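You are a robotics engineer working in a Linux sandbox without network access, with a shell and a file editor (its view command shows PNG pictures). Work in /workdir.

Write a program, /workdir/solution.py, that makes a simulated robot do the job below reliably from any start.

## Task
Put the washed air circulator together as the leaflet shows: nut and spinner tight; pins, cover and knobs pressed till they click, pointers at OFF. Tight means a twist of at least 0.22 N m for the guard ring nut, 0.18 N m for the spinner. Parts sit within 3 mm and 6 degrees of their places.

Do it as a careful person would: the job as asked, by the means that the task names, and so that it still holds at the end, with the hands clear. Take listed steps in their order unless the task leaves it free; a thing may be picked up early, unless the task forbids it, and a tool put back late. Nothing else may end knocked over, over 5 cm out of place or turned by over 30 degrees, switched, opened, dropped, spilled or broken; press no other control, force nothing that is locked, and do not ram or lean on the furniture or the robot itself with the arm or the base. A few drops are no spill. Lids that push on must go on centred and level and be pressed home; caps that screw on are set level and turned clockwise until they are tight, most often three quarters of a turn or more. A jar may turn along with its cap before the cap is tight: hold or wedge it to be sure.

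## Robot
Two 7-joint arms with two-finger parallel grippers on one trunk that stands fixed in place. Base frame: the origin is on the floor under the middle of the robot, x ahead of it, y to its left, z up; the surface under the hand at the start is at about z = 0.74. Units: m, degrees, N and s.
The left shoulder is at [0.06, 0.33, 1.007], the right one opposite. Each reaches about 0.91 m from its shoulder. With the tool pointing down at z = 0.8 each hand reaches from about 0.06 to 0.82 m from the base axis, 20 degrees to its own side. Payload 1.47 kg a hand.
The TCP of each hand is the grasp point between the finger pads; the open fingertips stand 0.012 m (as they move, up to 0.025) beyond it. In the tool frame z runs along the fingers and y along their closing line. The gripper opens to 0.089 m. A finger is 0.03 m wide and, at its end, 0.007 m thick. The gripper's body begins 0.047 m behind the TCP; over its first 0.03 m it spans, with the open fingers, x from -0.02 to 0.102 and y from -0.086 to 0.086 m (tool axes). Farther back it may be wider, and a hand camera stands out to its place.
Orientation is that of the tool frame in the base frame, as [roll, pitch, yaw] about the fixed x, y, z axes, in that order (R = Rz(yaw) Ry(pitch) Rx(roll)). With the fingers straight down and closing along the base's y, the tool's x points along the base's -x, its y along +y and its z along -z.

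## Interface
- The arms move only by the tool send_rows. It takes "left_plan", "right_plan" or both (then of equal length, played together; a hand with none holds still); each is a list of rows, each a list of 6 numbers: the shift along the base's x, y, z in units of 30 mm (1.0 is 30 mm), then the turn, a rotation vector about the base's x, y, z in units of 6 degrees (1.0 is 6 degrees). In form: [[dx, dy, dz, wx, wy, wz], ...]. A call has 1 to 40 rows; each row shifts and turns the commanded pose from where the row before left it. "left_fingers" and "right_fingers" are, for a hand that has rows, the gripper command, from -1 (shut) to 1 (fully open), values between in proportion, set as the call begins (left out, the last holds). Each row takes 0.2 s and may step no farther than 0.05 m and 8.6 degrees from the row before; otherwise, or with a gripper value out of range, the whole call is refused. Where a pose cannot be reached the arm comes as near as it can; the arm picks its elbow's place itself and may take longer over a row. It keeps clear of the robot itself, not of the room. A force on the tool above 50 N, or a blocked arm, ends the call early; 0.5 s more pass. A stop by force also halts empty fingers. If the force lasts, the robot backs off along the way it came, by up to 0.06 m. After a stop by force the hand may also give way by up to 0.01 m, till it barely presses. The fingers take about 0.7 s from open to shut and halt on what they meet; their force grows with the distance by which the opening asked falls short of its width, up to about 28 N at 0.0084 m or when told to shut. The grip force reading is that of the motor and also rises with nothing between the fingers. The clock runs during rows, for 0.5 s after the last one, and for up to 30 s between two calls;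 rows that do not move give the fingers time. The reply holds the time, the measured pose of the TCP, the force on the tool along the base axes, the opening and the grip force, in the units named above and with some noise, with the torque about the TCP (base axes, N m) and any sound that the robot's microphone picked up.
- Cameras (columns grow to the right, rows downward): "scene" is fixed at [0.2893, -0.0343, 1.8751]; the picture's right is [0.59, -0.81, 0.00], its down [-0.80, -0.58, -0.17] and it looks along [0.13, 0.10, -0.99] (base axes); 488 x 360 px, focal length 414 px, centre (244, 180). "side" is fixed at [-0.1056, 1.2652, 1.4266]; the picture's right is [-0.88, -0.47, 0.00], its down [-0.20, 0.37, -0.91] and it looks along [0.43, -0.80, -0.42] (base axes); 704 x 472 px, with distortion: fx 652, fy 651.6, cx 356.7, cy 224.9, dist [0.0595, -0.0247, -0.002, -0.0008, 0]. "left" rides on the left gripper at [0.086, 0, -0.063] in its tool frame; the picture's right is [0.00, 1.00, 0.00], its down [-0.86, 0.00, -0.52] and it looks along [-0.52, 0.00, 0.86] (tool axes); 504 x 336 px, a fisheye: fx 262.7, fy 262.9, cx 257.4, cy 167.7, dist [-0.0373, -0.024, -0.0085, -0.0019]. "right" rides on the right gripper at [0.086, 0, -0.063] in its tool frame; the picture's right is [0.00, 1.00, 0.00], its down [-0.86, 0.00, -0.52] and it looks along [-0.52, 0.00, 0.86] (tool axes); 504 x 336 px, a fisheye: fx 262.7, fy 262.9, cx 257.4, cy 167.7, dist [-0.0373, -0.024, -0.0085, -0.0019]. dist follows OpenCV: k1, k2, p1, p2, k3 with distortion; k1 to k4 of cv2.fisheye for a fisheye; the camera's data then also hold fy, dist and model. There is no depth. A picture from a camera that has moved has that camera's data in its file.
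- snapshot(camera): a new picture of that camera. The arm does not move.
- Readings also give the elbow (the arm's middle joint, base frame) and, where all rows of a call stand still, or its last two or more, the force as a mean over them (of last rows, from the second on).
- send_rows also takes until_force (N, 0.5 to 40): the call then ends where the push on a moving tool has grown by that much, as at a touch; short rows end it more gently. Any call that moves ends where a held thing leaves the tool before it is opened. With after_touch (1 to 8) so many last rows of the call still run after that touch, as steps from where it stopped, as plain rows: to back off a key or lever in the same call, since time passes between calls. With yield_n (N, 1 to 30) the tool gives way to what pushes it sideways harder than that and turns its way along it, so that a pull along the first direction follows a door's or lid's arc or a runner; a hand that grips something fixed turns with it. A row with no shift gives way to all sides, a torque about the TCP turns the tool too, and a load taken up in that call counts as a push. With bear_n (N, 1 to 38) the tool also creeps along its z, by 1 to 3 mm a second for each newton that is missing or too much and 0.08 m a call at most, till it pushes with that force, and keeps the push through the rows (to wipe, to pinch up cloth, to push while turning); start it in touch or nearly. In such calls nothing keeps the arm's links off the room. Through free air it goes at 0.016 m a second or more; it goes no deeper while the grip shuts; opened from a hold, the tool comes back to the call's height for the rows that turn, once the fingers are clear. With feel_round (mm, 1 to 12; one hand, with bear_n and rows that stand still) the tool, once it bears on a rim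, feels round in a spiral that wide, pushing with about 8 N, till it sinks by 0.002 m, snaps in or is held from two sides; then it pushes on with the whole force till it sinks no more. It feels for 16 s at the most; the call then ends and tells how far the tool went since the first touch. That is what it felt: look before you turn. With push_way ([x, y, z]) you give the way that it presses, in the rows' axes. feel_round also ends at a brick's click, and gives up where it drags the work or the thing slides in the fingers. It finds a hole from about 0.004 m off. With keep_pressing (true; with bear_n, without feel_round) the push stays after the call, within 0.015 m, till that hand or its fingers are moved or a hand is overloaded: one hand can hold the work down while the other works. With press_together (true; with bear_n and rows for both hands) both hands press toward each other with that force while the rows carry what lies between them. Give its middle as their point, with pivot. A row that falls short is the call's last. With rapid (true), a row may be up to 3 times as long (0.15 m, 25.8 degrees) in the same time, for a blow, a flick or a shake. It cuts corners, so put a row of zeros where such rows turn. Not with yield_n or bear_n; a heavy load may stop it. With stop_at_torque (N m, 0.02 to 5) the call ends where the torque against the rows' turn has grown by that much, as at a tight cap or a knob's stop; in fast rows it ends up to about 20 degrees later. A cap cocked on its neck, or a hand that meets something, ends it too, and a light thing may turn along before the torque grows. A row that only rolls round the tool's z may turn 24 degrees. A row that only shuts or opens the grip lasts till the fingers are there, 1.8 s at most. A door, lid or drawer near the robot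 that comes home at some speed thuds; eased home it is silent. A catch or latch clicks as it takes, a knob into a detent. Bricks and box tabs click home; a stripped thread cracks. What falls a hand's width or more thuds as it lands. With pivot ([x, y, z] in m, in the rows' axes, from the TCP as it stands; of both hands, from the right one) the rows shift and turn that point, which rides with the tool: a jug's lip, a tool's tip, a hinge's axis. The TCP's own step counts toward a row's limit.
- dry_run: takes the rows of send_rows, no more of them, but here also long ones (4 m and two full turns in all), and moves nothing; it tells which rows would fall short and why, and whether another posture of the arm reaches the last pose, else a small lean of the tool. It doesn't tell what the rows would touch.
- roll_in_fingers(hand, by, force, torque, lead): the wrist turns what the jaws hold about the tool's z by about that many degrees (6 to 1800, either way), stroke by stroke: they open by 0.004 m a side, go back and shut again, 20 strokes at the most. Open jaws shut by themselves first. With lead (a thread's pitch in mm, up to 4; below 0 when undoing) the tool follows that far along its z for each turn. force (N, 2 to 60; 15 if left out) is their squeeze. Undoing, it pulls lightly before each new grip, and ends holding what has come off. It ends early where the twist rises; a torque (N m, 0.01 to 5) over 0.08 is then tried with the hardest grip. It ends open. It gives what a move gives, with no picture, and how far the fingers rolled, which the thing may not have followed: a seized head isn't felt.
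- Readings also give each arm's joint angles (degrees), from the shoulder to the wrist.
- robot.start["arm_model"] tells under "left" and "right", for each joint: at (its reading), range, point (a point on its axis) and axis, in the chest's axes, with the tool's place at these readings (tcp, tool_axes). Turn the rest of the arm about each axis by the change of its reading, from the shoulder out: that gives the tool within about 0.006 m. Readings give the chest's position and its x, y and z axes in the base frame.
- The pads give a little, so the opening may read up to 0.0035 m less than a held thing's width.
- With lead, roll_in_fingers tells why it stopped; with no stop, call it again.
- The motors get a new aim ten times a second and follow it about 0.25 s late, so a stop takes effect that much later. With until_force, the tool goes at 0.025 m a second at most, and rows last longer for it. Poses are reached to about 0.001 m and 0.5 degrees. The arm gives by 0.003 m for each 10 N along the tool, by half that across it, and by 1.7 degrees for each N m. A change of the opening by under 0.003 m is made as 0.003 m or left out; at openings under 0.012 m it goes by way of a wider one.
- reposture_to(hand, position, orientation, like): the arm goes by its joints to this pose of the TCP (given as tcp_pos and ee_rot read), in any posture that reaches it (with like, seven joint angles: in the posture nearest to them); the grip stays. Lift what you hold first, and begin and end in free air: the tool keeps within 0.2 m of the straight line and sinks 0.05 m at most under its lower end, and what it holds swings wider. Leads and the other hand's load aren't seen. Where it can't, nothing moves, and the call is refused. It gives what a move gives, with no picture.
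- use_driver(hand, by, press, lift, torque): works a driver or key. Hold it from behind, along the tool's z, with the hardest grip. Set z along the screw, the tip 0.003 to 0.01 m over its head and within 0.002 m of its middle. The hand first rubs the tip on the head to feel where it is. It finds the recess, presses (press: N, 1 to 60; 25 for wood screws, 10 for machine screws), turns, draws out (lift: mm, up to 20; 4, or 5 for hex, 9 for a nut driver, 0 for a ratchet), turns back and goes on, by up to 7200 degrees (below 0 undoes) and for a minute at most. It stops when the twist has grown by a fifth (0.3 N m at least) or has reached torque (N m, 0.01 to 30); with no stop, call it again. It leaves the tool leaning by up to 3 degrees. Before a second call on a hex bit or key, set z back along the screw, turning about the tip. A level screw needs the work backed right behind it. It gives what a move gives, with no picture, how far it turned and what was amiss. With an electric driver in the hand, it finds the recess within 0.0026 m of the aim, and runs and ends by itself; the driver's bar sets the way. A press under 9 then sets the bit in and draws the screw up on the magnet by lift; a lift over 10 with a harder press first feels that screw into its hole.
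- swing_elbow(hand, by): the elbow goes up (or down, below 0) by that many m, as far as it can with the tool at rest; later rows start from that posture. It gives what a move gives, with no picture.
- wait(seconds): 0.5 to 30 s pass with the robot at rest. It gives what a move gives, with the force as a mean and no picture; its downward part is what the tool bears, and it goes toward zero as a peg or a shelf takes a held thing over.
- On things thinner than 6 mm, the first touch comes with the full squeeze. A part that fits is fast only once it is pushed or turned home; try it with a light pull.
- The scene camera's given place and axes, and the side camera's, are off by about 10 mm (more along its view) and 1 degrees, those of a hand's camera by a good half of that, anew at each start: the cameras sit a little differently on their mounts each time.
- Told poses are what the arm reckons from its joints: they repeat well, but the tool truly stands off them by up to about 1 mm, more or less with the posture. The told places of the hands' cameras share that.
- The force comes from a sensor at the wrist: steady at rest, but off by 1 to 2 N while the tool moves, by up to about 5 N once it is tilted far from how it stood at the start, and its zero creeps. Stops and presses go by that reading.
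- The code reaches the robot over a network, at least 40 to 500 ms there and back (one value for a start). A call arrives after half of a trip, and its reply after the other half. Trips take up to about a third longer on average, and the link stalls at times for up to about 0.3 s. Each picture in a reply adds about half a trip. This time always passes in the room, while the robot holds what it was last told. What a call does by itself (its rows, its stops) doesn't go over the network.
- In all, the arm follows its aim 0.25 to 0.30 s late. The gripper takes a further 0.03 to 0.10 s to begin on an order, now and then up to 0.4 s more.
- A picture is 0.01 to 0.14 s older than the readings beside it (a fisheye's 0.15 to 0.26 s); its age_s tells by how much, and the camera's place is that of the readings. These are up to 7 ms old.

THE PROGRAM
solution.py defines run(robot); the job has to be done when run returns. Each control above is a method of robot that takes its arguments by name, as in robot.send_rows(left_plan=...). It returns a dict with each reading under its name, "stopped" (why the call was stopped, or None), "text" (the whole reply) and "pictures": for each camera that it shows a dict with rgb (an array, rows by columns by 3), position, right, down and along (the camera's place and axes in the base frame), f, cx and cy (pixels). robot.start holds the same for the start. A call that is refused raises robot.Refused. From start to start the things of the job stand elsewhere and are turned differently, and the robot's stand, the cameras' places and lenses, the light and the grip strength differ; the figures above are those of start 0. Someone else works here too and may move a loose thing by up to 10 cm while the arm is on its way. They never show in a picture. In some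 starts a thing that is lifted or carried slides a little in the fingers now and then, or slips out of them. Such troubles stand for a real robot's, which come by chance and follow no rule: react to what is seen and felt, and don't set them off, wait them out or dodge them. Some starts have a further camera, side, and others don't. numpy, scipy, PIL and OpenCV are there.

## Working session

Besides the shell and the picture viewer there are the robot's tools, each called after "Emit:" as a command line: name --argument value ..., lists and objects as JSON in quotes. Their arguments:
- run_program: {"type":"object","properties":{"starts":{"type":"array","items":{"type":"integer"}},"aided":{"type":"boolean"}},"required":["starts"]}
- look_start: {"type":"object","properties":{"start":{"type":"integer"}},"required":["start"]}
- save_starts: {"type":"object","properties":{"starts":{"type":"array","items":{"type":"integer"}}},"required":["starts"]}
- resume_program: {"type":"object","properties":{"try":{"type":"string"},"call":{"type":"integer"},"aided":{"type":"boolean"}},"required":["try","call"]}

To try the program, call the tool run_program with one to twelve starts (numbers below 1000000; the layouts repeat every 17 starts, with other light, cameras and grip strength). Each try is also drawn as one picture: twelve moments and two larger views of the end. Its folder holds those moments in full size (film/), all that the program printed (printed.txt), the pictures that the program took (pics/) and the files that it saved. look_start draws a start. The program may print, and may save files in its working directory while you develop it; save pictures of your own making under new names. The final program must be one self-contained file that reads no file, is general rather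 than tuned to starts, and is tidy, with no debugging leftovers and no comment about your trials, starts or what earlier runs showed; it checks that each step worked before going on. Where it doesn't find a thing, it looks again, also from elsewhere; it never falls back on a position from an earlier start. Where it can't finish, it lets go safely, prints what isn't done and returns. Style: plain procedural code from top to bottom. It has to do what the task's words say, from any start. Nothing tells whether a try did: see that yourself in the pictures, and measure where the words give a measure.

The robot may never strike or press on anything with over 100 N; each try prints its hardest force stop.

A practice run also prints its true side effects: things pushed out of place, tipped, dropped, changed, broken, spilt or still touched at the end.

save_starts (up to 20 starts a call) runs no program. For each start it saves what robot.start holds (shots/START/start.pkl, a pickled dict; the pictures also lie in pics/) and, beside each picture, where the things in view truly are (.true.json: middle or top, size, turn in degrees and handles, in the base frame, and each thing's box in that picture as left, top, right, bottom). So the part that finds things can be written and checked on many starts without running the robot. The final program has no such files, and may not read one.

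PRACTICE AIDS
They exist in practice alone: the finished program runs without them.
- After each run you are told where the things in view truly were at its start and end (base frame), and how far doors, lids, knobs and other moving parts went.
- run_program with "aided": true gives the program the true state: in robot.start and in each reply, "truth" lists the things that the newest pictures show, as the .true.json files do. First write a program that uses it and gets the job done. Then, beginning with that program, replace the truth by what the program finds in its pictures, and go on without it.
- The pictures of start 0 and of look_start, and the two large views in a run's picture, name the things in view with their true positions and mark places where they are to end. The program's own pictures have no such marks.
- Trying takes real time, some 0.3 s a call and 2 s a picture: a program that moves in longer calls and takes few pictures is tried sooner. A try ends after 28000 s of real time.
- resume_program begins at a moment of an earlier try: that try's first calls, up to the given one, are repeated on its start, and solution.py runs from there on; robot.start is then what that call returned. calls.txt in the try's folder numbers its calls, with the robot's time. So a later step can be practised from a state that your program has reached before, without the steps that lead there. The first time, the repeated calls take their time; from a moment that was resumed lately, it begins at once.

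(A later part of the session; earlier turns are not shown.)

Emit:
run_program --starts '[710,624,220,241,252,256,227,301,333,365,412,447]'

```text
start 710: the program ran to its end; ended at 324 s after 218 calls; force stops 0; side effects: none; picture: runs/067_start710/film.png
truly, at the start (base frame, m): fan body middle [0.645, 0.14, 0.82], turned -90.0 degrees; rear guard middle [0.677, 0.487, 0.764], turned -90.0 degrees; fan impeller middle [0.569, 0.341, 0.757], turned -90.0 degrees; front guard middle [0.683, -0.203, 0.771], turned -90.0 degrees; guard ring nut middle [0.745, -0.03, 0.751], turned -90.0 degrees; spinner middle [0.491, 0.101, 0.749], turned 114.0 degrees; centre cover middle [0.598, -0.03, 0.753], turned -90.0 degrees; locking pin middle [0.52, -0.165, 0.76], turned -90.0 degrees; locking pin middle [0.545, -0.205, 0.751], turned -174.0 degrees; locking pin middle [0.548, -0.269, 0.751], turned 165.0 degrees; control knob middle [0.546, -0.055, 0.752], turned -4.0 degrees; control knob middle [0.527, -0.095, 0.752], turned -90.0 degrees; guard tray middle [0.64, -0.145, 0.75], turned -90.0 degrees
truly, at the end (base frame, m): fan body middle [0.645, 0.14, 0.82], turned -90.0 degrees; rear guard middle [0.677, 0.487, 0.764], turned -90.0 degrees; fan impeller middle [0.569, 0.341, 0.757], turned -90.0 degrees; front guard middle [0.683, -0.203, 0.771], turned -90.0 degrees; guard ring nut middle [0.745, -0.03, 0.751], turned -90.0 degrees; spinner middle [0.491, 0.101, 0.749], turned 114.0 degrees; centre cover middle [0.598, -0.03, 0.753], turned -90.0 degrees; locking pin middle [0.52, -0.165, 0.76], turned -90.0 degrees; locking pin middle [0.545, -0.203, 0.751], turned 100.0 degrees; locking pin middle [0.549, -0.267, 0.751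], turned 80.0 degrees; control knob middle [0.565, 0.095, 0.775], turned -91.0 degrees; control knob middle [0.565, 0.185, 0.775], turned -91.0 degrees; guard tray middle [0.64, -0.145, 0.75], turned -90.0 degrees; blade tray middle [0.64, 0.425, 0.746], turned -90.0 degrees; fan leaflet middle [0.917, -0.011, 0.873], turned -90.0 degrees
fingertip press knob 2
RuntimeError('stop')

start 624: the program ran to its end; ended at 269 s after 193 calls; force stops 0; side effects: none; picture: runs/067_start624/film.png
truly, at the start (base frame, m): fan body middle [0.645, 0.09, 0.82], turned -90.0 degrees; rear guard middle [0.677, 0.437, 0.764], turned -90.0 degrees; fan impeller middle [0.569, 0.291, 0.757], turned -90.0 degrees; front guard middle [0.683, -0.253, 0.771], turned -90.0 degrees; guard ring nut middle [0.745, -0.08, 0.751], turned -90.0 degrees; spinner middle [0.67, -0.08, 0.753], turned -90.0 degrees; centre cover middle [0.598, -0.08, 0.753], turned -90.0 degrees; locking pin middle [0.52, -0.215, 0.76], turned -90.0 degrees; locking pin middle [0.5, -0.255, 0.751], turned 77.0 degrees; locking pin middle [0.516, -0.374, 0.747], turned 165.0 degrees; control knob middle [0.527, -0.08, 0.752], turned -90.0 degrees; control knob middle [0.527, -0.145, 0.752], turned -90.0 degrees; guard tray middle [0.64, -0.195, 0.75], turned -90.0 degrees
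truly, at the end (base frame, m): fan body middle [0.645, 0.09, 0.82], turned -90.0 degrees; rear guard middle [0.677, 0.437, 0.764], turned -90.0 degrees; fan impeller middle [0.569, 0.291, 0.757], turned -90.0 degrees; front guard middle [0.683, -0.253, 0.771], turned -90.0 degrees; guard ring nut middle [0.745, -0.08, 0.751], turned -90.0 degrees; spinner middle [0.67, -0.08, 0.753], turned -90.0 degrees; centre cover middle [0.598, -0.08, 0.753], turned -90.0 degrees; locking pin middle [0.52, -0.215, 0.76], turned -90.0 degrees; locking pin middle [0.502, -0.256, 0.751], turned -9.0 degrees; locking pin middle [0.516, -0.374, 0.747], turned 165.0 degrees; control knob middle [0.565, 0.135, 0.775], turned -91.0 degrees; control knob middle [0.565, 0.045, 0.775], turned -90.0 degrees; guard tray middle [0.64, -0.195, 0.75], turned -90.0 degrees; blade tray middle [0.64, 0.375, 0.746], turned -90.0 degrees; fan leaflet middle [0.919, -0.048, 0.873], turned -91.0 degrees
fingertip press knob 2
RuntimeError('stop')

start 220: the program ran to its end; ended at 449 s after 228 calls; force stops 0; side effects: none; picture: runs/067_start220/film.png
truly, at the start (base frame, m): fan body middle [0.686, 0.145, 0.82], turned -91.0 degrees; rear guard middle [0.727, 0.487, 0.764], turned -90.0 degrees; fan impeller middle [0.619, 0.341, 0.757], turned -90.0 degrees; front guard middle [0.72, -0.198, 0.771], turned -91.0 degrees; guard ring nut middle [0.784, -0.026, 0.751], turned -91.0 degrees; spinner middle [0.709, -0.025, 0.753], turned -91.0 degrees; centre cover middle [0.637, -0.024, 0.753], turned -91.0 degrees; locking pin middle [0.578, -0.131, 0.751], turned 104.0 degrees; locking pin middle [0.557, -0.203, 0.76], turned -91.0 degrees; locking pin middle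 [0.593, -0.33, 0.747], turned -23.0 degrees; control knob middle [0.573, 0.008, 0.752], turned -28.0 degrees; control knob middle [0.565, -0.088, 0.752], turned -91.0 degrees
truly, at the end (base frame, m): fan body middle [0.686, 0.145, 0.82], turned -91.0 degrees; rear guard middle [0.727, 0.487, 0.764], turned -90.0 degrees; fan impeller middle [0.619, 0.341, 0.757], turned -90.0 degrees; front guard middle [0.72, -0.198, 0.771], turned -91.0 degrees; guard ring nut middle [0.784, -0.026, 0.751], turned -91.0 degrees; spinner middle [0.709, -0.025, 0.753], turned -91.0 degrees; centre cover middle [0.637, -0.024, 0.753], turned -91.0 degrees; locking pin middle [0.581, -0.13, 0.751], turned 18.0 degrees; locking pin middle [0.557, -0.203, 0.76], turned -91.0 degrees; locking pin middle [0.593, -0.33, 0.747], turned -23.0 degrees; control knob middle [0.607, 0.191, 0.775], turned -91.0 degrees; control knob middle [0.606, 0.101, 0.775], turned -91.0 degrees; guard tray middle [0.678, -0.14, 0.75], turned -91.0 degrees; blade tray middle [0.69, 0.425, 0.746], turned -90.0 degrees; fan leaflet middle [0.961, -0.009, 0.873], turned -89.0 degrees
Setback: the knob is not where it was
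fingertip press knob 1
RuntimeError('stop')

start 241: the program ran to its end; ended at 273 s after 216 calls; force stops 0; side effects: none; picture: runs/067_start241/film.png
truly, at the start (base frame, m): fan body middle [0.692, 0.145, 0.82], turned -90.0 degrees; rear guard middle [0.727, 0.487, 0.764], turned -90.0 degrees; fan impeller middle [0.619, 0.341, 0.757], turned -90.0 degrees; front guard middle [0.729, -0.198, 0.771], turned -90.0 degrees; guard ring nut middle [0.792, -0.025, 0.751], turned -90.0 degrees; spinner middle [0.707, -0.054, 0.753], turned 100.0 degrees; centre cover middle [0.652, -0.066, 0.753], turned 173.0 degrees; locking pin middle [0.544, -0.159, 0.751], turned 75.0 degrees; locking pin middle [0.566, -0.205, 0.76], turned -90.0 degrees; locking pin middle [0.546, -0.285, 0.751], turned 92.0 degrees; control knob middle [0.611, 0.002, 0.752], turned -59.0 degrees; control knob middle [0.549, -0.106, 0.752], turned -122.0 degrees; guard tray middle [0.686, -0.14, 0.75], turned -90.0 degrees
truly, at the end (base frame, m): fan body middle [0.692, 0.145, 0.82], turned -90.0 degrees; rear guard middle [0.727, 0.487, 0.764], turned -90.0 degrees; fan impeller middle [0.619, 0.341, 0.757], turned -90.0 degrees; front guard middle [0.729, -0.198, 0.771], turned -90.0 degrees; guard ring nut middle [0.792, -0.025, 0.751], turned -90.0 degrees; spinner middle [0.707, -0.054, 0.753], turned 100.0 degrees; centre cover middle [0.652, -0.066, 0.753], turned 173.0 degrees; locking pin middle [0.541, -0.158, 0.751], turned 162.0 degrees; locking pin middle [0.566, -0.205, 0.76], turned -90.0 degrees; locking pin middle [0.548, -0.284, 0.751], turned 6.0 degrees; control knob middle [0.612, 0.1, 0.775], turned -91.0 degrees; control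 knob middle [0.612, 0.19, 0.775], turned -91.0 degrees; guard tray middle [0.686, -0.14, 0.75], turned -90.0 degrees; fan leaflet middle [0.955, -0.01, 0.873], turned -90.0 degrees; blade tray middle [0.69, 0.425, 0.746], turned -90.0 degrees
RuntimeError('stop')

start 252: the program ran to its end; ended at 265 s after 198 calls; force stops 0; side effects: none; picture: runs/067_start252/film.png
truly, at the start (base frame, m): fan body middle [0.695, 0.09, 0.82], turned -90.0 degrees; rear guard middle [0.727, 0.437, 0.764], turned -90.0 degrees; fan impeller middle [0.619, 0.291, 0.757], turned -90.0 degrees; front guard middle [0.733, -0.253, 0.771], turned -90.0 degrees; guard ring nut middle [0.795, -0.08, 0.751], turned -90.0 degrees; spinner middle [0.736, -0.092, 0.753], turned -4.0 degrees; centre cover middle [0.645, -0.057, 0.753], turned 52.0 degrees; locking pin middle [0.608, -0.222, 0.751], turned -41.0 degrees; locking pin middle [0.604, -0.259, 0.751], turned -62.0 degrees; locking pin middle [0.585, -0.293, 0.751], turned 112.0 degrees; control knob middle [0.549, -0.008, 0.748], turned -15.0 degrees; control knob middle [0.601, -0.163, 0.752], turned 35.0 degrees; guard tray middle [0.69, -0.195, 0.75], turned -90.0 degrees
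truly, at the end (base frame, m): fan body middle [0.695, 0.09, 0.82], turned -90.0 degrees; rear guard middle [0.727, 0.437, 0.764], turned -90.0 degrees; fan impeller middle [0.619, 0.291, 0.757], turned -90.0 degrees; front guard middle [0.733, -0.253, 0.771], turned -90.0 degrees; guard ring nut middle [0.795, -0.08, 0.751], turned -90.0 degrees; spinner middle [0.736, -0.092, 0.753], turned -4.0 degrees; centre cover middle [0.645, -0.057, 0.753], turned 52.0 degrees; locking pin middle [0.61, -0.221, 0.751], turned 44.0 degrees; locking pin middle [0.606, -0.258, 0.751], turned 23.0 degrees; locking pin middle [0.587, -0.292, 0.751], turned 26.0 degrees; control knob middle [0.615, 0.135, 0.775], turned -90.0 degrees; control knob middle [0.615, 0.045, 0.775], turned -90.0 degrees; guard tray middle [0.69, -0.195, 0.75], turned -90.0 degrees; blade tray middle [0.69, 0.375, 0.746], turned -90.0 degrees; fan leaflet middle [0.979, -0.056, 0.873], turned -88.0 degrees
RuntimeError('stop')

start 256: the program ran to its end; ended at 341 s after 204 calls; force stops 0; side effects: none; picture: runs/067_start256/film.png
truly, at the start (base frame, m): fan body middle [0.595, 0.09, 0.82], turned -90.0 degrees; rear guard middle [0.612, 0.436, 0.764], turned -90.0 degrees; fan impeller middle [0.505, 0.29, 0.757], turned -90.0 degrees; front guard middle [0.633, -0.253, 0.771], turned -90.0 degrees; guard ring nut middle [0.695, -0.08, 0.751], turned -90.0 degrees; spinner middle [0.607, -0.1, 0.753], turned 174.0 degrees; centre cover middle [0.538, -0.058, 0.753], turned -173.0 degrees; locking pin middle [0.47, -0.215, 0.76], turned -90.0 degrees; locking pin middle [0.451, -0.287, 0.751], turned -30.0 degrees; locking pin middle [0.501, -0.327, 0.751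], turned -71.0 degrees; control knob middle [0.438, 0.007, 0.748], turned -78.0 degrees; control knob middle [0.477, -0.145, 0.752], turned -90.0 degrees; guard tray middle [0.59, -0.195, 0.75], turned -90.0 degrees; blade tray middle [0.575, 0.374, 0.746], turned -90.0 degrees
truly, at the end (base frame, m): fan body middle [0.595, 0.09, 0.82], turned -90.0 degrees; rear guard middle [0.612, 0.436, 0.764], turned -90.0 degrees; fan impeller middle [0.505, 0.29, 0.757], turned -90.0 degrees; front guard middle [0.633, -0.253, 0.771], turned -90.0 degrees; guard ring nut middle [0.695, -0.08, 0.751], turned -90.0 degrees; spinner middle [0.607, -0.1, 0.753], turned 174.0 degrees; centre cover middle [0.538, -0.058, 0.753], turned -173.0 degrees; locking pin middle [0.47, -0.215, 0.76], turned -90.0 degrees; locking pin middle [0.452, -0.285, 0.751], turned 54.0 degrees; locking pin middle [0.504, -0.327, 0.751], turned 14.0 degrees; control knob middle [0.515, 0.045, 0.775], turned -90.0 degrees; control knob middle [0.515, 0.135, 0.775], turned -91.0 degrees; guard tray middle [0.59, -0.195, 0.75], turned -90.0 degrees; blade tray middle [0.575, 0.374, 0.746], turned -90.0 degrees; fan leaflet middle [0.871, -0.055, 0.873], turned -87.0 degrees
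RuntimeError('stop')

start 227: the program ran to its end; ended at 338 s after 239 calls; force stops 0; side effects: none; picture: runs/067_start227/film.png
truly, at the start (base frame, m): fan body middle [0.635, 0.153, 0.82], turned -91.0 degrees; rear guard middle [0.677, 0.487, 0.764], turned -90.0 degrees; fan impeller middle [0.569, 0.341, 0.757], turned -90.0 degrees; front guard middle [0.669, -0.19, 0.771], turned -91.0 degrees; guard ring nut middle [0.733, -0.018, 0.751], turned -91.0 degrees; spinner middle [0.674, -0.005, 0.753], turned -18.0 degrees; centre cover middle [0.59, -0.039, 0.753], turned 37.0 degrees; locking pin middle [0.539, -0.133, 0.751], turned 144.0 degrees; locking pin middle [0.547, -0.202, 0.751], turned 105.0 degrees; locking pin middle [0.531, -0.331, 0.747], turned -6.0 degrees; control knob middle [0.514, 0.0, 0.752], turned -108.0 degrees; control knob middle [0.514, -0.081, 0.752], turned -91.0 degrees; guard tray middle [0.627, -0.132, 0.75], turned -91.0 degrees
truly, at the end (base frame, m): fan body middle [0.635, 0.153, 0.82], turned -91.0 degrees; rear guard middle [0.677, 0.487, 0.764], turned -90.0 degrees; fan impeller middle [0.569, 0.341, 0.757], turned -90.0 degrees; front guard middle [0.669, -0.19, 0.771], turned -91.0 degrees; guard ring nut middle [0.733, -0.018, 0.751], turned -91.0 degrees; spinner middle [0.674, -0.005, 0.753], turned -18.0 degrees; centre cover middle [0.59, -0.039, 0.753], turned 37.0 degrees; locking pin middle [0.54, -0.131, 0.751], turned 58.0 degrees; locking pin middle [0.549, -0.201, 0.751], turned 20.0 degrees; locking pin middle [0.531, -0.331, 0.747], turned -6.0 degrees; control knob middle [0.555, 0.199, 0.775], turned -91.0 degrees; control knob middle [0.554, 0.109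, 0.775], turned -91.0 degrees; guard tray middle [0.627, -0.132, 0.75], turned -91.0 degrees; blade tray middle [0.64, 0.425, 0.746], turned -90.0 degrees; fan leaflet middle [0.931, -0.005, 0.873], turned -90.0 degrees
Setback: the fingers did not close on the knob
RuntimeError('stop')

start 301: the program ran to its end; ended at 284 s after 177 calls; force stops 0; side effects: none; picture: runs/067_start301/film.png
truly, at the start (base frame, m): fan body middle [0.645, 0.09, 0.82], turned -90.0 degrees; rear guard middle [0.677, 0.437, 0.764], turned -90.0 degrees; fan impeller middle [0.569, 0.291, 0.757], turned -90.0 degrees; front guard middle [0.683, -0.253, 0.771], turned -90.0 degrees; guard ring nut middle [0.745, -0.08, 0.751], turned -90.0 degrees; spinner middle [0.67, -0.08, 0.753], turned -90.0 degrees; centre cover middle [0.598, -0.08, 0.753], turned -90.0 degrees; locking pin middle [0.52, -0.215, 0.76], turned -90.0 degrees; locking pin middle [0.5, -0.255, 0.751], turned 77.0 degrees; locking pin middle [0.516, -0.374, 0.747], turned 165.0 degrees; control knob middle [0.527, -0.08, 0.752], turned -90.0 degrees; control knob middle [0.527, -0.145, 0.752], turned -90.0 degrees; guard tray middle [0.64, -0.195, 0.75], turned -90.0 degrees
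truly, at the end (base frame, m): fan body middle [0.645, 0.09, 0.82], turned -90.0 degrees; rear guard middle [0.677, 0.437, 0.764], turned -90.0 degrees; fan impeller middle [0.569, 0.291, 0.757], turned -90.0 degrees; front guard middle [0.683, -0.253, 0.771], turned -90.0 degrees; guard ring nut middle [0.745, -0.08, 0.751], turned -90.0 degrees; spinner middle [0.67, -0.08, 0.753], turned -90.0 degrees; centre cover middle [0.598, -0.08, 0.753], turned -90.0 degrees; locking pin middle [0.52, -0.215, 0.76], turned -90.0 degrees; locking pin middle [0.502, -0.256, 0.751], turned -9.0 degrees; locking pin middle [0.516, -0.374, 0.747], turned 165.0 degrees; control knob middle [0.565, 0.135, 0.775], turned -90.0 degrees; control knob middle [0.565, 0.045, 0.775], turned -90.0 degrees; guard tray middle [0.64, -0.195, 0.75], turned -90.0 degrees; blade tray middle [0.64, 0.375, 0.746], turned -90.0 degrees; fan leaflet middle [0.919, -0.048, 0.873], turned -91.0 degrees
RuntimeError('stop')

start 333: the program ran to its end; ended at 353 s after 228 calls; force stops 0; side effects: none; picture: runs/067_start333/film.png
truly, at the start (base frame, m): fan body middle [0.545, 0.14, 0.82], turned -90.0 degrees; rear guard middle [0.577, 0.487, 0.764], turned -90.0 degrees; fan impeller middle [0.469, 0.341, 0.757], turned -90.0 degrees; front guard middle [0.583, -0.203, 0.771], turned -90.0 degrees; guard ring nut middle [0.645, -0.03, 0.751], turned -90.0 degrees; spinner middle [0.586, -0.073, 0.753], turned -111.0 degrees; centre cover middle [0.518, -0.054, 0.753], turned 60.0 degrees; locking pin middle [0.437, -0.173, 0.751], turned -125.0 degrees; locking pin middle [0.451, -0.206, 0.751], turned -22.0 degrees; locking pin middle [0.387, -0.328,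 0.747], turned -3.0 degrees; control knob middle [0.427, -0.03, 0.752], turned -90.0 degrees; control knob middle [0.439, -0.116, 0.752], turned -148.0 degrees; guard tray middle [0.54, -0.145, 0.75], turned -90.0 degrees
truly, at the end (base frame, m): fan body middle [0.545, 0.14, 0.82], turned -90.0 degrees; rear guard middle [0.577, 0.487, 0.764], turned -90.0 degrees; fan impeller middle [0.469, 0.341, 0.757], turned -90.0 degrees; front guard middle [0.583, -0.203, 0.771], turned -90.0 degrees; guard ring nut middle [0.645, -0.03, 0.751], turned -90.0 degrees; spinner middle [0.586, -0.073, 0.753], turned -111.0 degrees; centre cover middle [0.518, -0.054, 0.753], turned 60.0 degrees; locking pin middle [0.439, -0.174, 0.751], turned -39.0 degrees; locking pin middle [0.452, -0.204, 0.751], turned 63.0 degrees; locking pin middle [0.387, -0.328, 0.747], turned -3.0 degrees; control knob middle [0.465, 0.185, 0.775], turned -91.0 degrees; control knob middle [0.465, 0.095, 0.775], turned -90.0 degrees; guard tray middle [0.54, -0.145, 0.75], turned -90.0 degrees; blade tray middle [0.54, 0.425, 0.746], turned -90.0 degrees; fan leaflet middle [0.805, -0.01, 0.873], turned -90.0 degrees
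Setback: the knob is not where it was
RuntimeError('stop')

start 365: the program ran to its end; ended at 287 s after 199 calls; force stops 0; side effects: none; picture: runs/067_start365/film.png
truly, at the start (base frame, m): fan body middle [0.445, 0.14, 0.82], turned -90.0 degrees; rear guard middle [0.477, 0.487, 0.764], turned -90.0 degrees; fan impeller middle [0.369, 0.341, 0.757], turned -90.0 degrees; front guard middle [0.483, -0.203, 0.771], turned -90.0 degrees; guard ring nut middle [0.545, -0.03, 0.751], turned -90.0 degrees; spinner middle [0.431, -0.058, 0.753], turned 79.0 degrees; centre cover middle [0.378, -0.01, 0.753], turned -91.0 degrees; locking pin middle [0.291, -0.131, 0.754], turned -2.0 degrees; locking pin middle [0.346, -0.206, 0.751], turned -115.0 degrees; locking pin middle [0.326, -0.286, 0.751], turned 6.0 degrees; control knob middle [0.297, 0.056, 0.748], turned 74.0 degrees; control knob middle [0.327, -0.095, 0.752], turned -90.0 degrees; fan leaflet middle [0.705, -0.01, 0.873], turned -90.0 degrees; guard tray middle [0.44, -0.145, 0.75], turned -90.0 degrees; blade tray middle [0.44, 0.425, 0.746], turned -90.0 degrees
truly, at the end (base frame, m): fan body middle [0.445, 0.14, 0.82], turned -90.0 degrees; rear guard middle [0.477, 0.487, 0.764], turned -90.0 degrees; fan impeller middle [0.369, 0.341, 0.757], turned -90.0 degrees; front guard middle [0.483, -0.203, 0.771], turned -90.0 degrees; guard ring nut middle [0.545, -0.03, 0.751], turned -90.0 degrees; spinner middle [0.431, -0.058, 0.753], turned 79.0 degrees; centre cover middle [0.378, -0.01, 0.753], turned -92.0 degrees; locking pin middle [0.291, -0.131, 0.754], turned -1.0 degrees; locking pin middle [0.344, -0.205, 0.751], turned 159.0 degrees;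 locking pin middle [0.326, -0.284, 0.751], turned 91.0 degrees; control knob middle [0.365, 0.185, 0.775], turned -90.0 degrees; control knob middle [0.365, 0.095, 0.775], turned -91.0 degrees; guard tray middle [0.44, -0.145, 0.75], turned -90.0 degrees; blade tray middle [0.44, 0.425, 0.746], turned -90.0 degrees; fan leaflet middle [0.705, -0.01, 0.873], turned -90.0 degrees
RuntimeError('stop')

start 412: the program ran to its end; ended at 255 s after 187 calls; force stops 0; side effects: none; picture: runs/067_start412/film.png
truly, at the start (base frame, m): fan body middle [0.595, 0.09, 0.82], turned -90.0 degrees; rear guard middle [0.627, 0.437, 0.764], turned -90.0 degrees; fan impeller middle [0.519, 0.291, 0.757], turned -90.0 degrees; front guard middle [0.633, -0.253, 0.771], turned -90.0 degrees; guard ring nut middle [0.695, -0.08, 0.751], turned -90.0 degrees; spinner middle [0.536, -0.113, 0.753], turned -105.0 degrees; centre cover middle [0.54, -0.047, 0.754], turned -122.0 degrees; locking pin middle [0.504, -0.191, 0.751], turned -34.0 degrees; locking pin middle [0.498, -0.245, 0.751], turned -47.0 degrees; locking pin middle [0.526, -0.366, 0.752], turned -103.0 degrees; control knob middle [0.455, -0.05, 0.752], turned 57.0 degrees; control knob middle [0.453, -0.132, 0.752], turned -99.0 degrees; guard tray middle [0.59, -0.195, 0.75], turned -90.0 degrees; blade tray middle [0.59, 0.375, 0.746], turned -90.0 degrees
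truly, at the end (base frame, m): fan body middle [0.595, 0.09, 0.82], turned -90.0 degrees; rear guard middle [0.627, 0.437, 0.764], turned -90.0 degrees; fan impeller middle [0.519, 0.291, 0.757], turned -90.0 degrees; front guard middle [0.633, -0.253, 0.771], turned -90.0 degrees; guard ring nut middle [0.695, -0.08, 0.751], turned -90.0 degrees; spinner middle [0.536, -0.113, 0.753], turned -105.0 degrees; centre cover middle [0.54, -0.047, 0.754], turned -122.0 degrees; locking pin middle [0.504, -0.191, 0.751], turned -34.0 degrees; locking pin middle [0.498, -0.245, 0.751], turned -47.0 degrees; locking pin middle [0.526, -0.366, 0.752], turned -103.0 degrees; control knob middle [0.515, 0.135, 0.775], turned -91.0 degrees; control knob middle [0.515, 0.045, 0.775], turned -90.0 degrees; guard tray middle [0.59, -0.195, 0.75], turned -90.0 degrees; blade tray middle [0.59, 0.375, 0.746], turned -90.0 degrees; fan leaflet middle [0.855, -0.06, 0.873], turned -90.0 degrees
RuntimeError('stop')

start 447: the program ran to its end; ended at 283 s after 206 calls; force stops 0; side effects: none; picture: runs/067_start447/film.png
truly, at the start (base frame, m): fan body middle [0.645, 0.14, 0.82], turned -90.0 degrees; rear guard middle [0.677, 0.487, 0.764], turned -90.0 degrees; fan impeller middle [0.569, 0.341, 0.757], turned -90.0 degrees; front guard middle [0.683, -0.203, 0.771], turned -90.0 degrees; guard ring nut middle [0.745, -0.03, 0.751], turned -90.0 degrees; spinner middle [0.67, -0.03, 0.753], turned -90.0 degrees; centre cover middle [0.586, -0.007, 0.753], turned -89.0 degrees; locking pin middle [0.558, -0.159, 0.751], turned 116.0 degrees; locking pin middle [0.523, -0.238, 0.751], turned 130.0 degrees; locking pin middle [0.554, -0.293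, 0.751], turned 15.0 degrees; control knob middle [0.527, -0.03, 0.752], turned -90.0 degrees; control knob middle [0.548, -0.115, 0.752], turned 25.0 degrees; guard tray middle [0.64, -0.145, 0.75], turned -90.0 degrees
truly, at the end (base frame, m): fan body middle [0.645, 0.14, 0.82], turned -90.0 degrees; rear guard middle [0.677, 0.487, 0.764], turned -90.0 degrees; fan impeller middle [0.569, 0.341, 0.757], turned -90.0 degrees; front guard middle [0.683, -0.203, 0.771], turned -90.0 degrees; guard ring nut middle [0.745, -0.03, 0.751], turned -90.0 degrees; spinner middle [0.67, -0.03, 0.753], turned -90.0 degrees; centre cover middle [0.586, -0.007, 0.753], turned -89.0 degrees; locking pin middle [0.56, -0.158, 0.751], turned 31.0 degrees; locking pin middle [0.524, -0.236, 0.751], turned 46.0 degrees; locking pin middle [0.554, -0.291, 0.751], turned 101.0 degrees; control knob middle [0.565, 0.185, 0.775], turned -90.0 degrees; control knob middle [0.565, 0.095, 0.775], turned -90.0 degrees; guard tray middle [0.64, -0.145, 0.75], turned -90.0 degrees; blade tray middle [0.64, 0.425, 0.746], turned -90.0 degrees; fan leaflet middle [0.914, 0.002, 0.873], turned -90.0 degrees
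RuntimeError('stop')
```

```bash
cd /workdir && cat src/[a-z]_*.py > solution.py; for s in 710 624 220; do echo "== $s"; n=$(grep -n "> press" runs/067_start$s/log.txt | head -1 | cut -d: -f1); sed -n "$((n-17)),$((n+34))p" runs/067_start$s/log.txt | grep -E "send|repo|press|let_go" | sed -E 's/ q3 .* ey [0-9.-]+//' | cut -c1-130; done
```

```text
== 710
 265.9 #172   . send l 2  (0.5651 0.0953 0.8003 s-105 l-0) F [-2.3, 1.7, 15.3] Tz 0.02 o 0.0258  
 267.1 #173   . send l 2  (0.5650 0.0954 0.8003 s-105 l0) F [-2.1, 1.7, 19.2] Tz 0.01 o 0.0258  
 268.2 #174   . send l 2  (0.5651 0.0952 0.8000 s-105 l0) F [-3.9, 1.5, 23.2] Tz 0.01 o 0.0258  
 269.3 #175   . send l 2  (0.5649 0.0952 0.7978 s-105 l0) F [-2.2, 0.9, 24.1] Tz 0.01 o 0.0258  
 270.4 #176   . send l 2  (0.5651 0.0951 0.7967 s-105 l0) F [-1.9, 1.9, 26.2] Tz 0.01 o 0.0258  
 271.6 #177   . send l 2  (0.5645 0.0955 0.7910 s-105 l0) F [2.2, 0.7, 20.5] Tz -0.01 o 0.0258  
 271.6 #177   > let_go left
 272.7 #178    . send l 2  (0.5646 0.0954 0.7910 s-105 l-0) F [1.3, 0.2, 1.0] Tz 0.04 o 0.0258  
 273.9 #179    . send l 1 {'left_fingers': -0.23873873873873885} (0.5646 0.0954 0.7910 s-105 l-0) F [0.34, 0.01, 0.36] Tz 0.01 o 0
 275.8 #180    . send l 6  (0.5648 0.0959 0.8212 s-105 l-0) F [0.2, -0.1, 0.1] Tz 0.01 o 0.034  
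 277.3 #181   . send l 3  (0.5647 0.0962 0.8513 s-105 l-0) F [0.0, -0.1, -0.2] Tz 0.0 o 0.034  
 279.9 #182   . repo l 0  (0.5213 0.1152 0.8517 s-31 l37) F [0.3, -0.6, 0.0] Tz 0.03 o 0.034  
 281.3 #183   . repo l 0  (0.5184 0.1168 0.8513 s-25 l40) F [-0.1, -0.2, -0.1] Tz 0.02 o 0.034  
 282.4 #184   . send l 2  (0.5190 0.1173 0.8389 s-25 l40) F [0.1, 0.3, 0.2] Tz -0.03 o 0.034  
 283.8 #185   . send l 1 {'left_fingers': 1.0} (0.5189 0.1174 0.8389 s-25 l40) F [-0.06, 0.05, 0.11] Tz 0.03 o 0.0887  
 283.8 #186   > press knob 2
 286.3 #187    . send l 6  (0.5228 0.1152 0.8426 s-25 l36) F [0.04, -0.01, 0.0] Tz 0.02 o 0.0887  
 288.2 #189    . send l 1 {'left_fingers': -1.0} (0.5228 0.1152 0.8425 s-25 l36) F [-0.01, -0.09, 0.16] Tz 0.01 o 0.0  
 290.1 #190    . repo l 0  (0.5505 0.1082 0.8408 s-60 l11) F [0.1, 0.2, -0.1] Tz 0.0 o 0.0  
 291.3 #191    . repo l 0  (0.5615 0.1063 0.8394 s-75 l0) F [-0.2, -0.1, 0.0] Tz 0.02 o 0.0  
 292.5 #192    . send l 2  (0.5618 0.1055 0.8297 s-75 l0) F [-0.2, 0.0, 0.1] Tz 0.02 o 0.0  
 294.1 #193    . send l 4 {'until_force': 6} (0.5619 0.1056 0.8177 s-75 l0) F [0.01, -0.11, -0.17] Tz 0.01 o 0.0  
 295.3 #194    . send l 2  (0.5619 0.1055 0.8158 s-75 l0) F [-0.2, 0.0, 0.2] Tz 0.01 o 0.0  
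 296.4 #195    . send l 2  (0.5619 0.1056 0.8138 s-75 l0) F [0.2, 0.1, 0.0] Tz 0.0 o 0.0  
 297.6 #196    . send l 2  (0.5620 0.1054 0.8118 s-75 l0) F [0.4, 0.0, 0.2] Tz 0.0 o 0.0  
 298.7 #197    . send l 2  (0.5621 0.1054 0.8101 s-75 l0) F [-0.1, -0.2, 0.1] Tz 0.01 o 0.0  
 299.9 #198    . send l 2  (0.5623 0.1055 0.8090 s-75 l0) F [0.2, 0.1, 2.7] Tz 0.0 o 0.0  
 301.1 #199    . send l 2  (0.5623 0.1056 0.8089 s-75 l0) F [-0.8, 0.0, 5.5] Tz 0.0 o 0.0  
 302.2 #200    . send l 2  (0.5623 0.1056 0.8089 s-75 l0) F [-2.4, 0.7, 8.9] Tz -0.02 o 0.0  
 303.3 #201    . send l 2  (0.5623 0.1057 0.8088 s-75 l0) F [-3.3, 2.0, 13.6] Tz -0.03 o 0.0  
 304.5 #202    . send l 2  (0.5622 0.1058 0.8087 s-75 l1) F [-3.2, 2.0, 17.6] Tz -0.03 o 0.0  
 305.6 #203    . send l 2  (0.5621 0.1059 0.8086 s-75 l1) F [-3.6, 2.4, 21.9] Tz -0.03 o 0.0  
 306.7 #204    . send l 2  (0.5619 0.1060 0.8087 s-75 l1) F [-2.7, 1.5, 25.0] Tz -0.02 o 0.0  
 307.9 #205    . send l 2  (0.5617 0.1061 0.8086 s-75 l1) F [-2.0, 1.9, 26.0] Tz -0.01 o 0.0  
 309.0 #206    . send l 2  (0.5616 0.1062 0.8085 s-75 l1) F [-1.9, 1.0, 27.1] Tz -0.02 o 0.0  
 310.2 #207    . send l 2  (0.5614 0.1062 0.8083 s-75 l1) F [-1.5, 1.4, 28.6] Tz -0.01 o 0.0  
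 311.3 #208    . send l 2  (0.5613 0.1064 0.8082 s-75 l2) F [-0.5, 0.2, 28.0] Tz 0.0 o 0.0  
 312.5 #209    . send l 2  (0.5613 0.1064 0.8082 s-75 l2) F [-1.3, 1.4, 28.7] Tz 0.0 o 0.0  
 313.6 #210    . send l 2  (0.5613 0.1064 0.8082 s-75 l1) F [-1.2, 1.4, 28.5] Tz -0.01 o 0.0  
 314.7 #211    . send l 2  (0.5613 0.1064 0.8082 s-75 l2) F [-0.4, 0.1, 28.1] Tz 0.0 o 0.0  
 315.9 #212    . send l 2  (0.5614 0.1067 0.8077 s-75 l1) F [-2.5, 0.4, 29.8] Tz -0.02 o 0.0  {'heard': 'snap'}
 317.8 #213    . send l 6  (0.5615 0.1057 0.8330 s-75 l0) F [-0.2, -0.1, -0.1] Tz 0.0 o 0.0  
 319.0 #214   . send l 2  (0.5619 0.1064 0.8523 s-75 l0) F [-0.2, 0.1, -0.1] Tz 0.01 o 0.0  
 321.3 #215   . repo l 0  (0.5184 0.1162 0.8524 s-25 l40) F [0.1, 0.0, 0.1] Tz 0.0 o 0.0  
 322.4 #216   . send l 2  (0.5196 0.1180 0.8396 s-25 l40) F [-0.2, 0.2, 0.4] Tz 0.0 o 0.0  
 324.0 #217   . send l 1 {'left_fingers': 1.0} (0.5191 0.1177 0.8397 s-25 l40) F [-0.21, -0.3, 0.13] Tz 0.04 o 0.0887  
== 624
 224.9 #155     . send r 2  (0.5667 0.0436 0.8083 s-15 l-0) F [-0.6, 0.1, 0.1] Tz 0.0 o 0.0259  
 226.0 #156     . send r 2  (0.5668 0.0438 0.8053 s-15 l-0) F [-0.5, 0.2, 0.0] Tz 0.0 o 0.0259  
 227.0 #157     . send r 2  (0.5669 0.0442 0.8048 s-15 l-0) F [-1.2, 0.3, 2.7] Tz 0.0 o 0.0259  
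 228.1 #158     . send r 2  (0.5665 0.0441 0.8020 s-15 l-0) F [0.8, 2.4, 0.4] Tz -0.01 o 0.0259  
 229.1 #159     . send r 2  (0.5668 0.0444 0.7984 s-15 l-0) F [-0.7, 0.0, 0.1] Tz 0.0 o 0.0259  
 229.1 #160   > let_go right
 230.3 #161    . send r 2  (0.5669 0.0441 0.7977 s-15 l-0) F [-0.6, 0.2, 0.2] Tz 0.0 o 0.0259  
 231.3 #162    . send r 1 {'right_fingers': -0.2364864864864865} (0.5669 0.0440 0.7976 s-15 l-0) F [-0.43, 0.03, 0.35] Tz -0.01 o 
 233.2 #163    . send r 6  (0.5672 0.0440 0.8285 s-15 l-0) F [-0.3, 0.0, 0.1] Tz -0.01 o 0.0346  
 234.3 #164   . send r 2  (0.5674 0.0444 0.8482 s-15 l-0) F [-0.3, 0.2, 0.2] Tz -0.01 o 0.0346  
 236.4 #165   . repo r 0  (0.5285 0.0182 0.8481 s32 l36) F [-0.5, 0.2, -0.1] Tz -0.04 o 0.0346  
 237.5 #166   . repo r 0  (0.5257 0.0159 0.8491 s36 l40) F [-0.3, 0.4, 0.3] Tz -0.05 o 0.0346  
 238.5 #167   . send r 2  (0.5244 0.0156 0.8393 s37 l40) F [-0.3, 0.2, 0.4] Tz -0.03 o 0.0346  
 239.8 #168   . send r 1 {'right_fingers': 1.0} (0.5244 0.0155 0.8392 s37 l40) F [-0.48, 0.22, 0.33] Tz -0.04 o 0.0889  
 239.8 #169   > press knob 2
 242.2 #170    . send r 6  (0.5277 0.0180 0.8417 s37 l36) F [-0.48, 0.22, 0.11] Tz -0.04 o 0.0889  
 243.8 #172    . send r 1 {'right_fingers': -1.0} (0.5276 0.0180 0.8416 s37 l36) F [-0.55, 0.15, 0.4] Tz -0.04 o 0.0  
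 245.7 #173    . repo r 0  (0.5551 0.0310 0.8400 s66 l8) F [-0.6, 0.1, 0.2] Tz -0.01 o 0.0  
 246.7 #174    . repo r 0  (0.5621 0.0353 0.8401 s75 l-0) F [-0.5, 0.1, 0.3] Tz 0.0 o 0.0  
 247.8 #175    . send r 2  (0.5628 0.0342 0.8292 s75 l0) F [-0.6, -0.1, 0.3] Tz -0.01 o 0.0  
 249.2 #176    . send r 4 {'until_force': 6} (0.5623 0.0350 0.8173 s75 l0) F [-0.56, 0.05, 0.22] Tz -0.01 o 0.0  
 250.3 #177    . send r 2  (0.5621 0.0350 0.8154 s75 l0) F [-0.6, 0.2, 0.3] Tz -0.01 o 0.0  
 251.3 #178    . send r 2  (0.5623 0.0348 0.8133 s75 l0) F [-0.6, 0.0, 0.3] Tz -0.01 o 0.0  
 252.3 #179    . send r 2  (0.5625 0.0347 0.8113 s75 l0) F [-0.6, 0.2, 0.3] Tz 0.0 o 0.0  
 253.4 #180    . send r 2  (0.5622 0.0348 0.8093 s75 l0) F [-0.4, -0.3, 0.6] Tz 0.0 o 0.0  
 254.4 #181    . send r 2  (0.5625 0.0351 0.8092 s75 l0) F [-1.3, -0.5, 3.3] Tz 0.0 o 0.0  
 255.4 #182    . send r 2  (0.5625 0.0350 0.8092 s75 l0) F [-1.7, -0.5, 4.4] Tz 0.01 o 0.0  
 256.5 #183    . send r 2  (0.5625 0.0349 0.8091 s75 l0) F [-2.7, -2.2, 8.9] Tz 0.02 o 0.0  
 257.5 #184    . send r 2  (0.5625 0.0348 0.8090 s75 l1) F [-3.8, -2.4, 12.6] Tz 0.02 o 0.0  
 258.5 #185    . send r 2  (0.5623 0.0345 0.8088 s75 l1) F [-2.0, -0.9, 15.2] Tz 0.01 o 0.0  
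 259.6 #186    . send r 2  (0.5622 0.0346 0.8087 s75 l1) F [-2.2, -2.1, 17.8] Tz 0.01 o 0.0  
 260.6 #187    . send r 2  (0.5620 0.0343 0.8077 s75 l1) F [-3.1, -2.3, 20.7] Tz 0.02 o 0.0  {'heard': 'snap'}
 262.4 #188    . send r 6  (0.5624 0.0348 0.8325 s75 l-0) F [-0.7, -0.1, 0.1] Tz -0.01 o 0.0  
 263.5 #189   . send r 2  (0.5621 0.0351 0.8525 s75 l-0) F [-0.6, 0.2, 0.3] Tz -0.01 o 0.0  
 265.8 #190   . repo r 0  (0.5253 0.0151 0.8525 s37 l40) F [-0.6, 0.2, 0.3] Tz -0.06 o 0.0  
 266.8 #191   . send r 2  (0.5256 0.0159 0.8394 s37 l40) F [-0.7, 0.3, 0.3] Tz -0.06 o 0.0  
 268.4 #192   . send r 1 {'right_fingers': 1.0} (0.5255 0.0159 0.8395 s37 l40) F [-0.63, 0.19, 0.32] Tz -0.05 o 0.0889  
== 220
 264.9 #127     . send l 2  (0.6067 0.1909 0.8092 s-46 l-0) F [-0.3, 1.0, 2.9] Tz 0.02 o 0.026  
 266.5 #128     . send l 2  (0.6064 0.1916 0.8068 s-46 l-0) F [1.6, 0.4, -0.9] Tz 0.02 o 0.026  
 268.0 #129     . send l 2  (0.6062 0.1913 0.8047 s-46 l-0) F [1.0, 0.1, -0.5] Tz 0.01 o 0.026  
 269.5 #130     . send l 2  (0.6065 0.1915 0.8016 s-46 l-0) F [0.5, 0.3, -0.5] Tz 0.01 o 0.026  
 271.0 #131     . send l 2  (0.6066 0.1914 0.8001 s-46 l-0) F [0.6, 0.1, 1.0] Tz 0.01 o 0.026  
 272.4 #132     . send l 2  (0.6067 0.1914 0.8001 s-46 l-0) F [-1.1, 0.8, 5.5] Tz 0.02 o 0.026  
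 272.4 #133   > let_go left
 274.7 #134    . send l 2  (0.6067 0.1915 0.8001 s-46 l-0) F [0.4, 0.3, 0.2] Tz 0.01 o 0.026  
 276.2 #135    . send l 1 {'left_fingers': -0.23423423423423417} (0.6067 0.1915 0.8001 s-46 l-0) F [0.5, 0.3, -0.22] Tz 0.0 o 0.03
 278.5 #136    . send l 6  (0.6069 0.1913 0.8301 s-46 l-0) F [0.5, 0.2, -0.4] Tz 0.01 o 0.0344  
 280.6 #137   . send l 4  (0.6065 0.1914 0.8806 s-46 l0) F [0.4, 0.3, -0.3] Tz 0.0 o 0.0344  
 283.3 #138   . repo l 0  (0.5729 0.1885 0.8799 s6 l24) F [0.5, 0.4, -0.4] Tz -0.03 o 0.0344  
 285.0 #139   . send l 3  (0.5727 0.1883 0.8512 s6 l24) F [0.8, 0.3, -0.3] Tz -0.04 o 0.0344  
 286.8 #140   . send l 1 {'left_fingers': 1.0} (0.5728 0.1884 0.8515 s6 l24) F [0.76, 0.3, -0.35] Tz -0.04 o 0.0888  
 286.8 #141   > press knob 1
 290.2 #142    . send l 6  (0.5684 0.1880 0.8490 s6 l28) F [0.67, 0.47, -0.23] Tz -0.05 o 0.0888  
 292.9 #144    . send l 1 {'left_fingers': -1.0} (0.5684 0.1881 0.8490 s6 l28) F [0.79, 0.49, -0.21] Tz -0.06 o 0.0  
 294.4 #145    . repo l 0  (0.5683 0.1885 0.8797 s6 l28) F [0.8, 0.4, -0.3] Tz -0.05 o 0.0  
 296.1 #146    . send l 2  (0.5686 0.1870 0.8798 s6 l28) F [0.4, 0.7, -0.5] Tz -0.06 o 0.0  
 299.3 #147    . repo l 0  (0.6116 0.1822 0.8798 s-60 l0) F [0.8, 0.2, -0.1] Tz 0.01 o 0.0  
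 301.2 #148    . send l 4  (0.6115 0.1823 0.8290 s-60 l0) F [0.6, 0.2, -0.3] Tz 0.01 o 0.0  
 303.2 #149    . send l 4 {'until_force': 6} (0.6115 0.1823 0.8177 s-60 l0) F [0.65, 0.3, -0.27] Tz 0.01 o 0.0  
 304.6 #150    . send l 2  (0.6114 0.1822 0.8155 s-60 l0) F [0.5, 0.5, -0.1] Tz 0.01 o 0.0  
 306.1 #151    . send l 2  (0.6115 0.1823 0.8137 s-60 l0) F [0.4, 0.3, -0.3] Tz 0.01 o 0.0  
 307.5 #152    . send l 2  (0.6117 0.1822 0.8115 s-60 l0) F [0.5, 0.5, -0.3] Tz 0.01 o 0.0  
 309.0 #153    . send l 2  (0.6117 0.1822 0.8095 s-60 l0) F [0.6, 0.3, -0.3] Tz 0.02 o 0.0  
 310.5 #154    . send l 2  (0.6119 0.1823 0.8089 s-60 l0) F [0.8, 0.3, 2.0] Tz 0.01 o 0.0  
 312.0 #155    . send l 2  (0.6120 0.1823 0.8088 s-60 l-0) F [-0.1, 0.5, 4.1] Tz 0.01 o 0.0  
 313.6 #156    . send l 2  (0.6120 0.1823 0.8087 s-60 l-0) F [-3.1, 1.3, 9.4] Tz 0.04 o 0.0  
 315.1 #157    . send l 2  (0.6119 0.1823 0.8087 s-60 l0) F [-1.5, 1.1, 12.5] Tz 0.03 o 0.0  
 316.5 #158    . send l 2  (0.6118 0.1823 0.8086 s-60 l0) F [-1.9, 1.4, 16.4] Tz 0.03 o 0.0  
 318.0 #159    . send l 2  (0.6117 0.1823 0.8086 s-60 l0) F [-2.7, 0.3, 20.7] Tz 0.05 o 0.0  
 319.6 #160    . send l 2  (0.6114 0.1822 0.8076 s-60 l0) F [-2.5, 1.3, 23.4] Tz 0.02 o 0.0  {'heard': 'snap'}
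 322.1 #161    . send l 6  (0.6118 0.1826 0.8329 s-60 l-0) F [0.7, 0.4, -0.3] Tz 0.01 o 0.0  
 324.0 #162   . send l 4  (0.6116 0.1826 0.8828 s-60 l-0) F [0.8, 0.2, -0.4] Tz 0.01 o 0.0  
 327.1 #163   . repo l 0  (0.5732 0.1881 0.8826 s6 l24) F [1.1, 0.4, -0.4] Tz -0.03 o 0.0  
 328.8 #164   . send l 3  (0.5727 0.1887 0.8514 s6 l24) F [0.6, 0.1, 0.1] Tz -0.01 o 0.0  
 330.7 #165   . send l 1 {'left_fingers': 1.0} (0.5726 0.1889 0.8510 s6 l24) F [0.65, 0.16, 0.03] Tz -0.02 o 0.0888  
 334.0 #167     . repo l 0  (0.3797 0.4999 1.0002 s25 l5) F [1.0, 0.4, -0.3] Tz 0.02 o 0.0888  
 335.5 #168     . send l 2  (0.3805 0.5000 1.0005 s25 l5) F [0.8, 0.5, -0.4] Tz 0.01 o 0.0888  
 338.2 #169     . send r 6  (0.2297 -0.3302 1.1153 s0 l5) F [0.1, 0.3, -0.2] Tz -0.01 o 0.0888  
 341.0 #170     . repo r 0  (0.6220 -0.0318 1.1150 s28 l25) F [-0.4, -0.3, 0.7] Tz 0.01 o 0.0888  
 343.7 #171     . send r 8  (0.6228 -0.0326 0.9535 s28 l25) F [-0.5, -0.3, 0.6] Tz 0.01 o 0.0888  
```

```bash
cd /workdir && n=$(grep -n "did not close" runs/067_start227/log.txt | head -1 | cut -d: -f1); sed -n "$((n-22)),$((n+14))p" runs/067_start227/log.txt | sed -E 's/ q3 .* ey [0-9.-]+//' | cut -c1-150; for s in 624 220; do n=$(grep -n "> press" runs/067_start$s/log.txt | head -1 | cut -d: -f1); sed -n "$((n-45)),$((n))p" runs/067_start$s/log.txt | grep -E "fit|in hand" | cut -c1-130; echo; done
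```

```text
 113.5 #74     . send r 6  (0.2304 -0.3300 0.9996 s0 l5) F [-0.3, -0.2, 0.0] Tz -0.02 o 0.0888  
 117.0 #75     . repo l 0  (0.6033 0.1275 0.9466 s29 l37) F [0.4, 0.1, -0.6] Tz -0.01 o 0.0888  
 119.0 #76     . send l 3  (0.6022 0.1274 0.9172 s28 l37) F [0.2, 0.0, -0.6] Tz -0.02 o 0.0888  
 123.7 #78     . repo l 0  (0.6244 0.2000 0.9161 s-62 l37) F [-0.7, 0.6, 0.1] Tz 0.05 o 0.0888  
 124.7 #79     . send l 2  (0.6249 0.1986 0.9175 s-61 l37) F [-1.2, 0.3, 0.2] Tz 0.1 o 0.0888  
 124.7 #80     fit body moved [-0.8  1.2 -0.2] share 0.80 
 124.7 #80    > pick left knob 1
 126.2 #81     . send l 1 {'left_fingers': -0.09909909909909909} (0.6250 0.1988 0.9176 s-61 l37) F [-1.02, 0.24, 0.34] Tz 0.08 o 0.0396  
 127.8 #82     . send l 4  (0.6244 0.1991 0.9714 s-61 l37) F [-1.1, 0.3, 0.5] Tz 0.08 o 0.0396  
 129.5 #83     . repo l 0  (0.5146 0.0005 0.9710 s-81 l-0) F [0.4, -0.2, -0.2] Tz 0.0 o 0.0396  
 131.7 #84     . send l 8  (0.5136 -0.0002 0.8210 s-82 l0) F [0.0, 0.1, -0.3] Tz 0.01 o 0.0396  
 131.7 #85     fit knob 1 moved [-0.2  1.8  0. ] share 0.83 
 131.7 #85     fit pointer moved [0.2 0.2 0. ] share 1.00 
 131.7 #85     > grasp left knob 1 0.0268
 133.8 #86      . send l 5 {'until_force': 6} (0.5147 0.0016 0.7982 s-92 l-0) F [0.04, -0.14, 0.14] Tz 0.0 o 0.0396  
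 134.8 #87      . send l 2  (0.5152 0.0026 0.7949 s-92 l-0) F [0.0, 0.0, -0.1] Tz 0.01 o 0.0396  
 135.8 #88      . send l 2  (0.5142 0.0026 0.7908 s-92 l-0) F [-0.1, -0.1, 0.1] Tz 0.01 o 0.0396  
 136.9 #89      . send l 2  (0.5143 0.0015 0.7867 s-92 l-0) F [-0.4, 0.0, 0.3] Tz 0.0 o 0.0396  
 137.9 #90      . send l 2  (0.5148 0.0025 0.7829 s-92 l-0) F [0.1, 0.1, 0.1] Tz 0.01 o 0.0396  
 138.9 #91      . send l 2  (0.5146 0.0014 0.7790 s-92 l-0) F [0.0, -0.1, 0.0] Tz 0.01 o 0.0396  
 139.9 #92      . send l 2  (0.5138 0.0026 0.7756 s-92 l-0) F [0.0, -0.2, -0.3] Tz 0.01 o 0.0396  
 141.1 #93      . send l 1 {'left_fingers': -1.0} (0.5138 0.0026 0.7757 s-92 l-0) F [-0.01, -0.13, -0.06] Tz 0.01 o 0.0  
 141.1 #93      ! grasp Setback('the fingers did not close on the knob')
 141.1 #93     ! pick Setback('the fingers did not close on the knob')
 141.1 #93    ! bring Setback('the fingers did not close on the knob')
 141.1 #93   ! fit_knob Setback('the fingers did not close on the knob')
 141.1 #93  > recover
 142.1 #94   . send l 1 {'left_fingers': -0.8648648648648649} (0.5138 0.0026 0.7757 s-92 l-0) F [-0.07, -0.11, -0.06] Tz 0.01 o 0.006  
 143.9 #95   . send l 6  (0.5138 0.0024 0.8059 s-92 l-0) F [0.1, -0.1, -0.2] Tz 0.0 o 0.006  
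 143.9 #95  > fit_knob knob 1
 143.9 #95   > find knob 1
 143.9 #95    > survey right 0
 144.9 #96     . send l 2  (0.5142 0.0020 0.8162 s-92 l-0) F [0.1, 0.0, -0.1] Tz 0.0 o 0.006  
 147.7 #97     . repo l 0  (0.3807 0.4989 1.0000 s25 l5) F [0.0, 0.0, 0.0] Tz 0.0 o 0.006  
 149.5 #98     . send l 2  (0.3793 0.5007 1.0002 s25 l5) F [0.2, -0.3, 0.0] Tz 0.0 o 0.006  
 151.6 #99     . send r 6  (0.2305 -0.3297 1.1152 s0 l5) F [0.2, -0.1, 0.0] Tz -0.03 o 0.0888  
 153.9 #100     . repo r 0  (0.4301 -0.2675 1.1149 s16 l11) F [0.1, 0.2, 0.2] Tz -0.02 o 0.0888  
 199.3 #136     fit knob 2 moved [ 0.9 -4.3  0. ] share 0.54 
 199.3 #136     fit pointer moved [-0.6 -0.8  0. ] share 0.95 
 213.2 #145      fit pointer moved [-1.   2.1  0. ] share 0.48 
 213.2 #145       in hand [-1.6 -1.5 32.1] 
 219.2 #150      fit pointer moved [-0.3 -1.1  3.7] share 0.80 
 219.2 #150      fit pointer moved [0.1 0.3 3.5] share 0.45 
 219.2 #150      fit pointer moved [-0.  -0.2 -5.1] share 0.23 
 219.2 #150       in hand [-1.6 -1.5 32.1] 
 229.1 #160   fit pointer moved [ 1.9 -9.5  0. ] share 0.25 
 239.8 #169   fit pointer moved [ 0.3 -0.1  0. ] share 1.00 
 239.8 #169   fit knob moved [ 0.  -0.2  0. ] share 0.83 

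 230.3 #107     fit pointer moved [-0.4  0.1  0. ] share 1.00 
 244.4 #116      fit pointer moved [-0.7  0.3 -0. ] share 0.95 
 244.4 #116       in hand [-0.5 -0.4 32.4] 
 254.7 #121      fit pointer moved [-0.  -0.   0.7] share 1.00 
 254.7 #121      fit pointer moved [-0.  -0.   4.7] share 1.00 
 254.7 #121      fit pointer moved [-1.4 -1.4  5.3] share 0.16 
 254.7 #121       in hand [-0.5 -0.4 32.4] 
 272.4 #133   fit pointer moved [-0.6 -0.3 -0. ] share 0.68 
 286.8 #141   fit pointer moved [0.4 0.  0. ] share 1.00 
 286.8 #141   fit knob moved [-0.   0.1  0. ] share 0.97 
```

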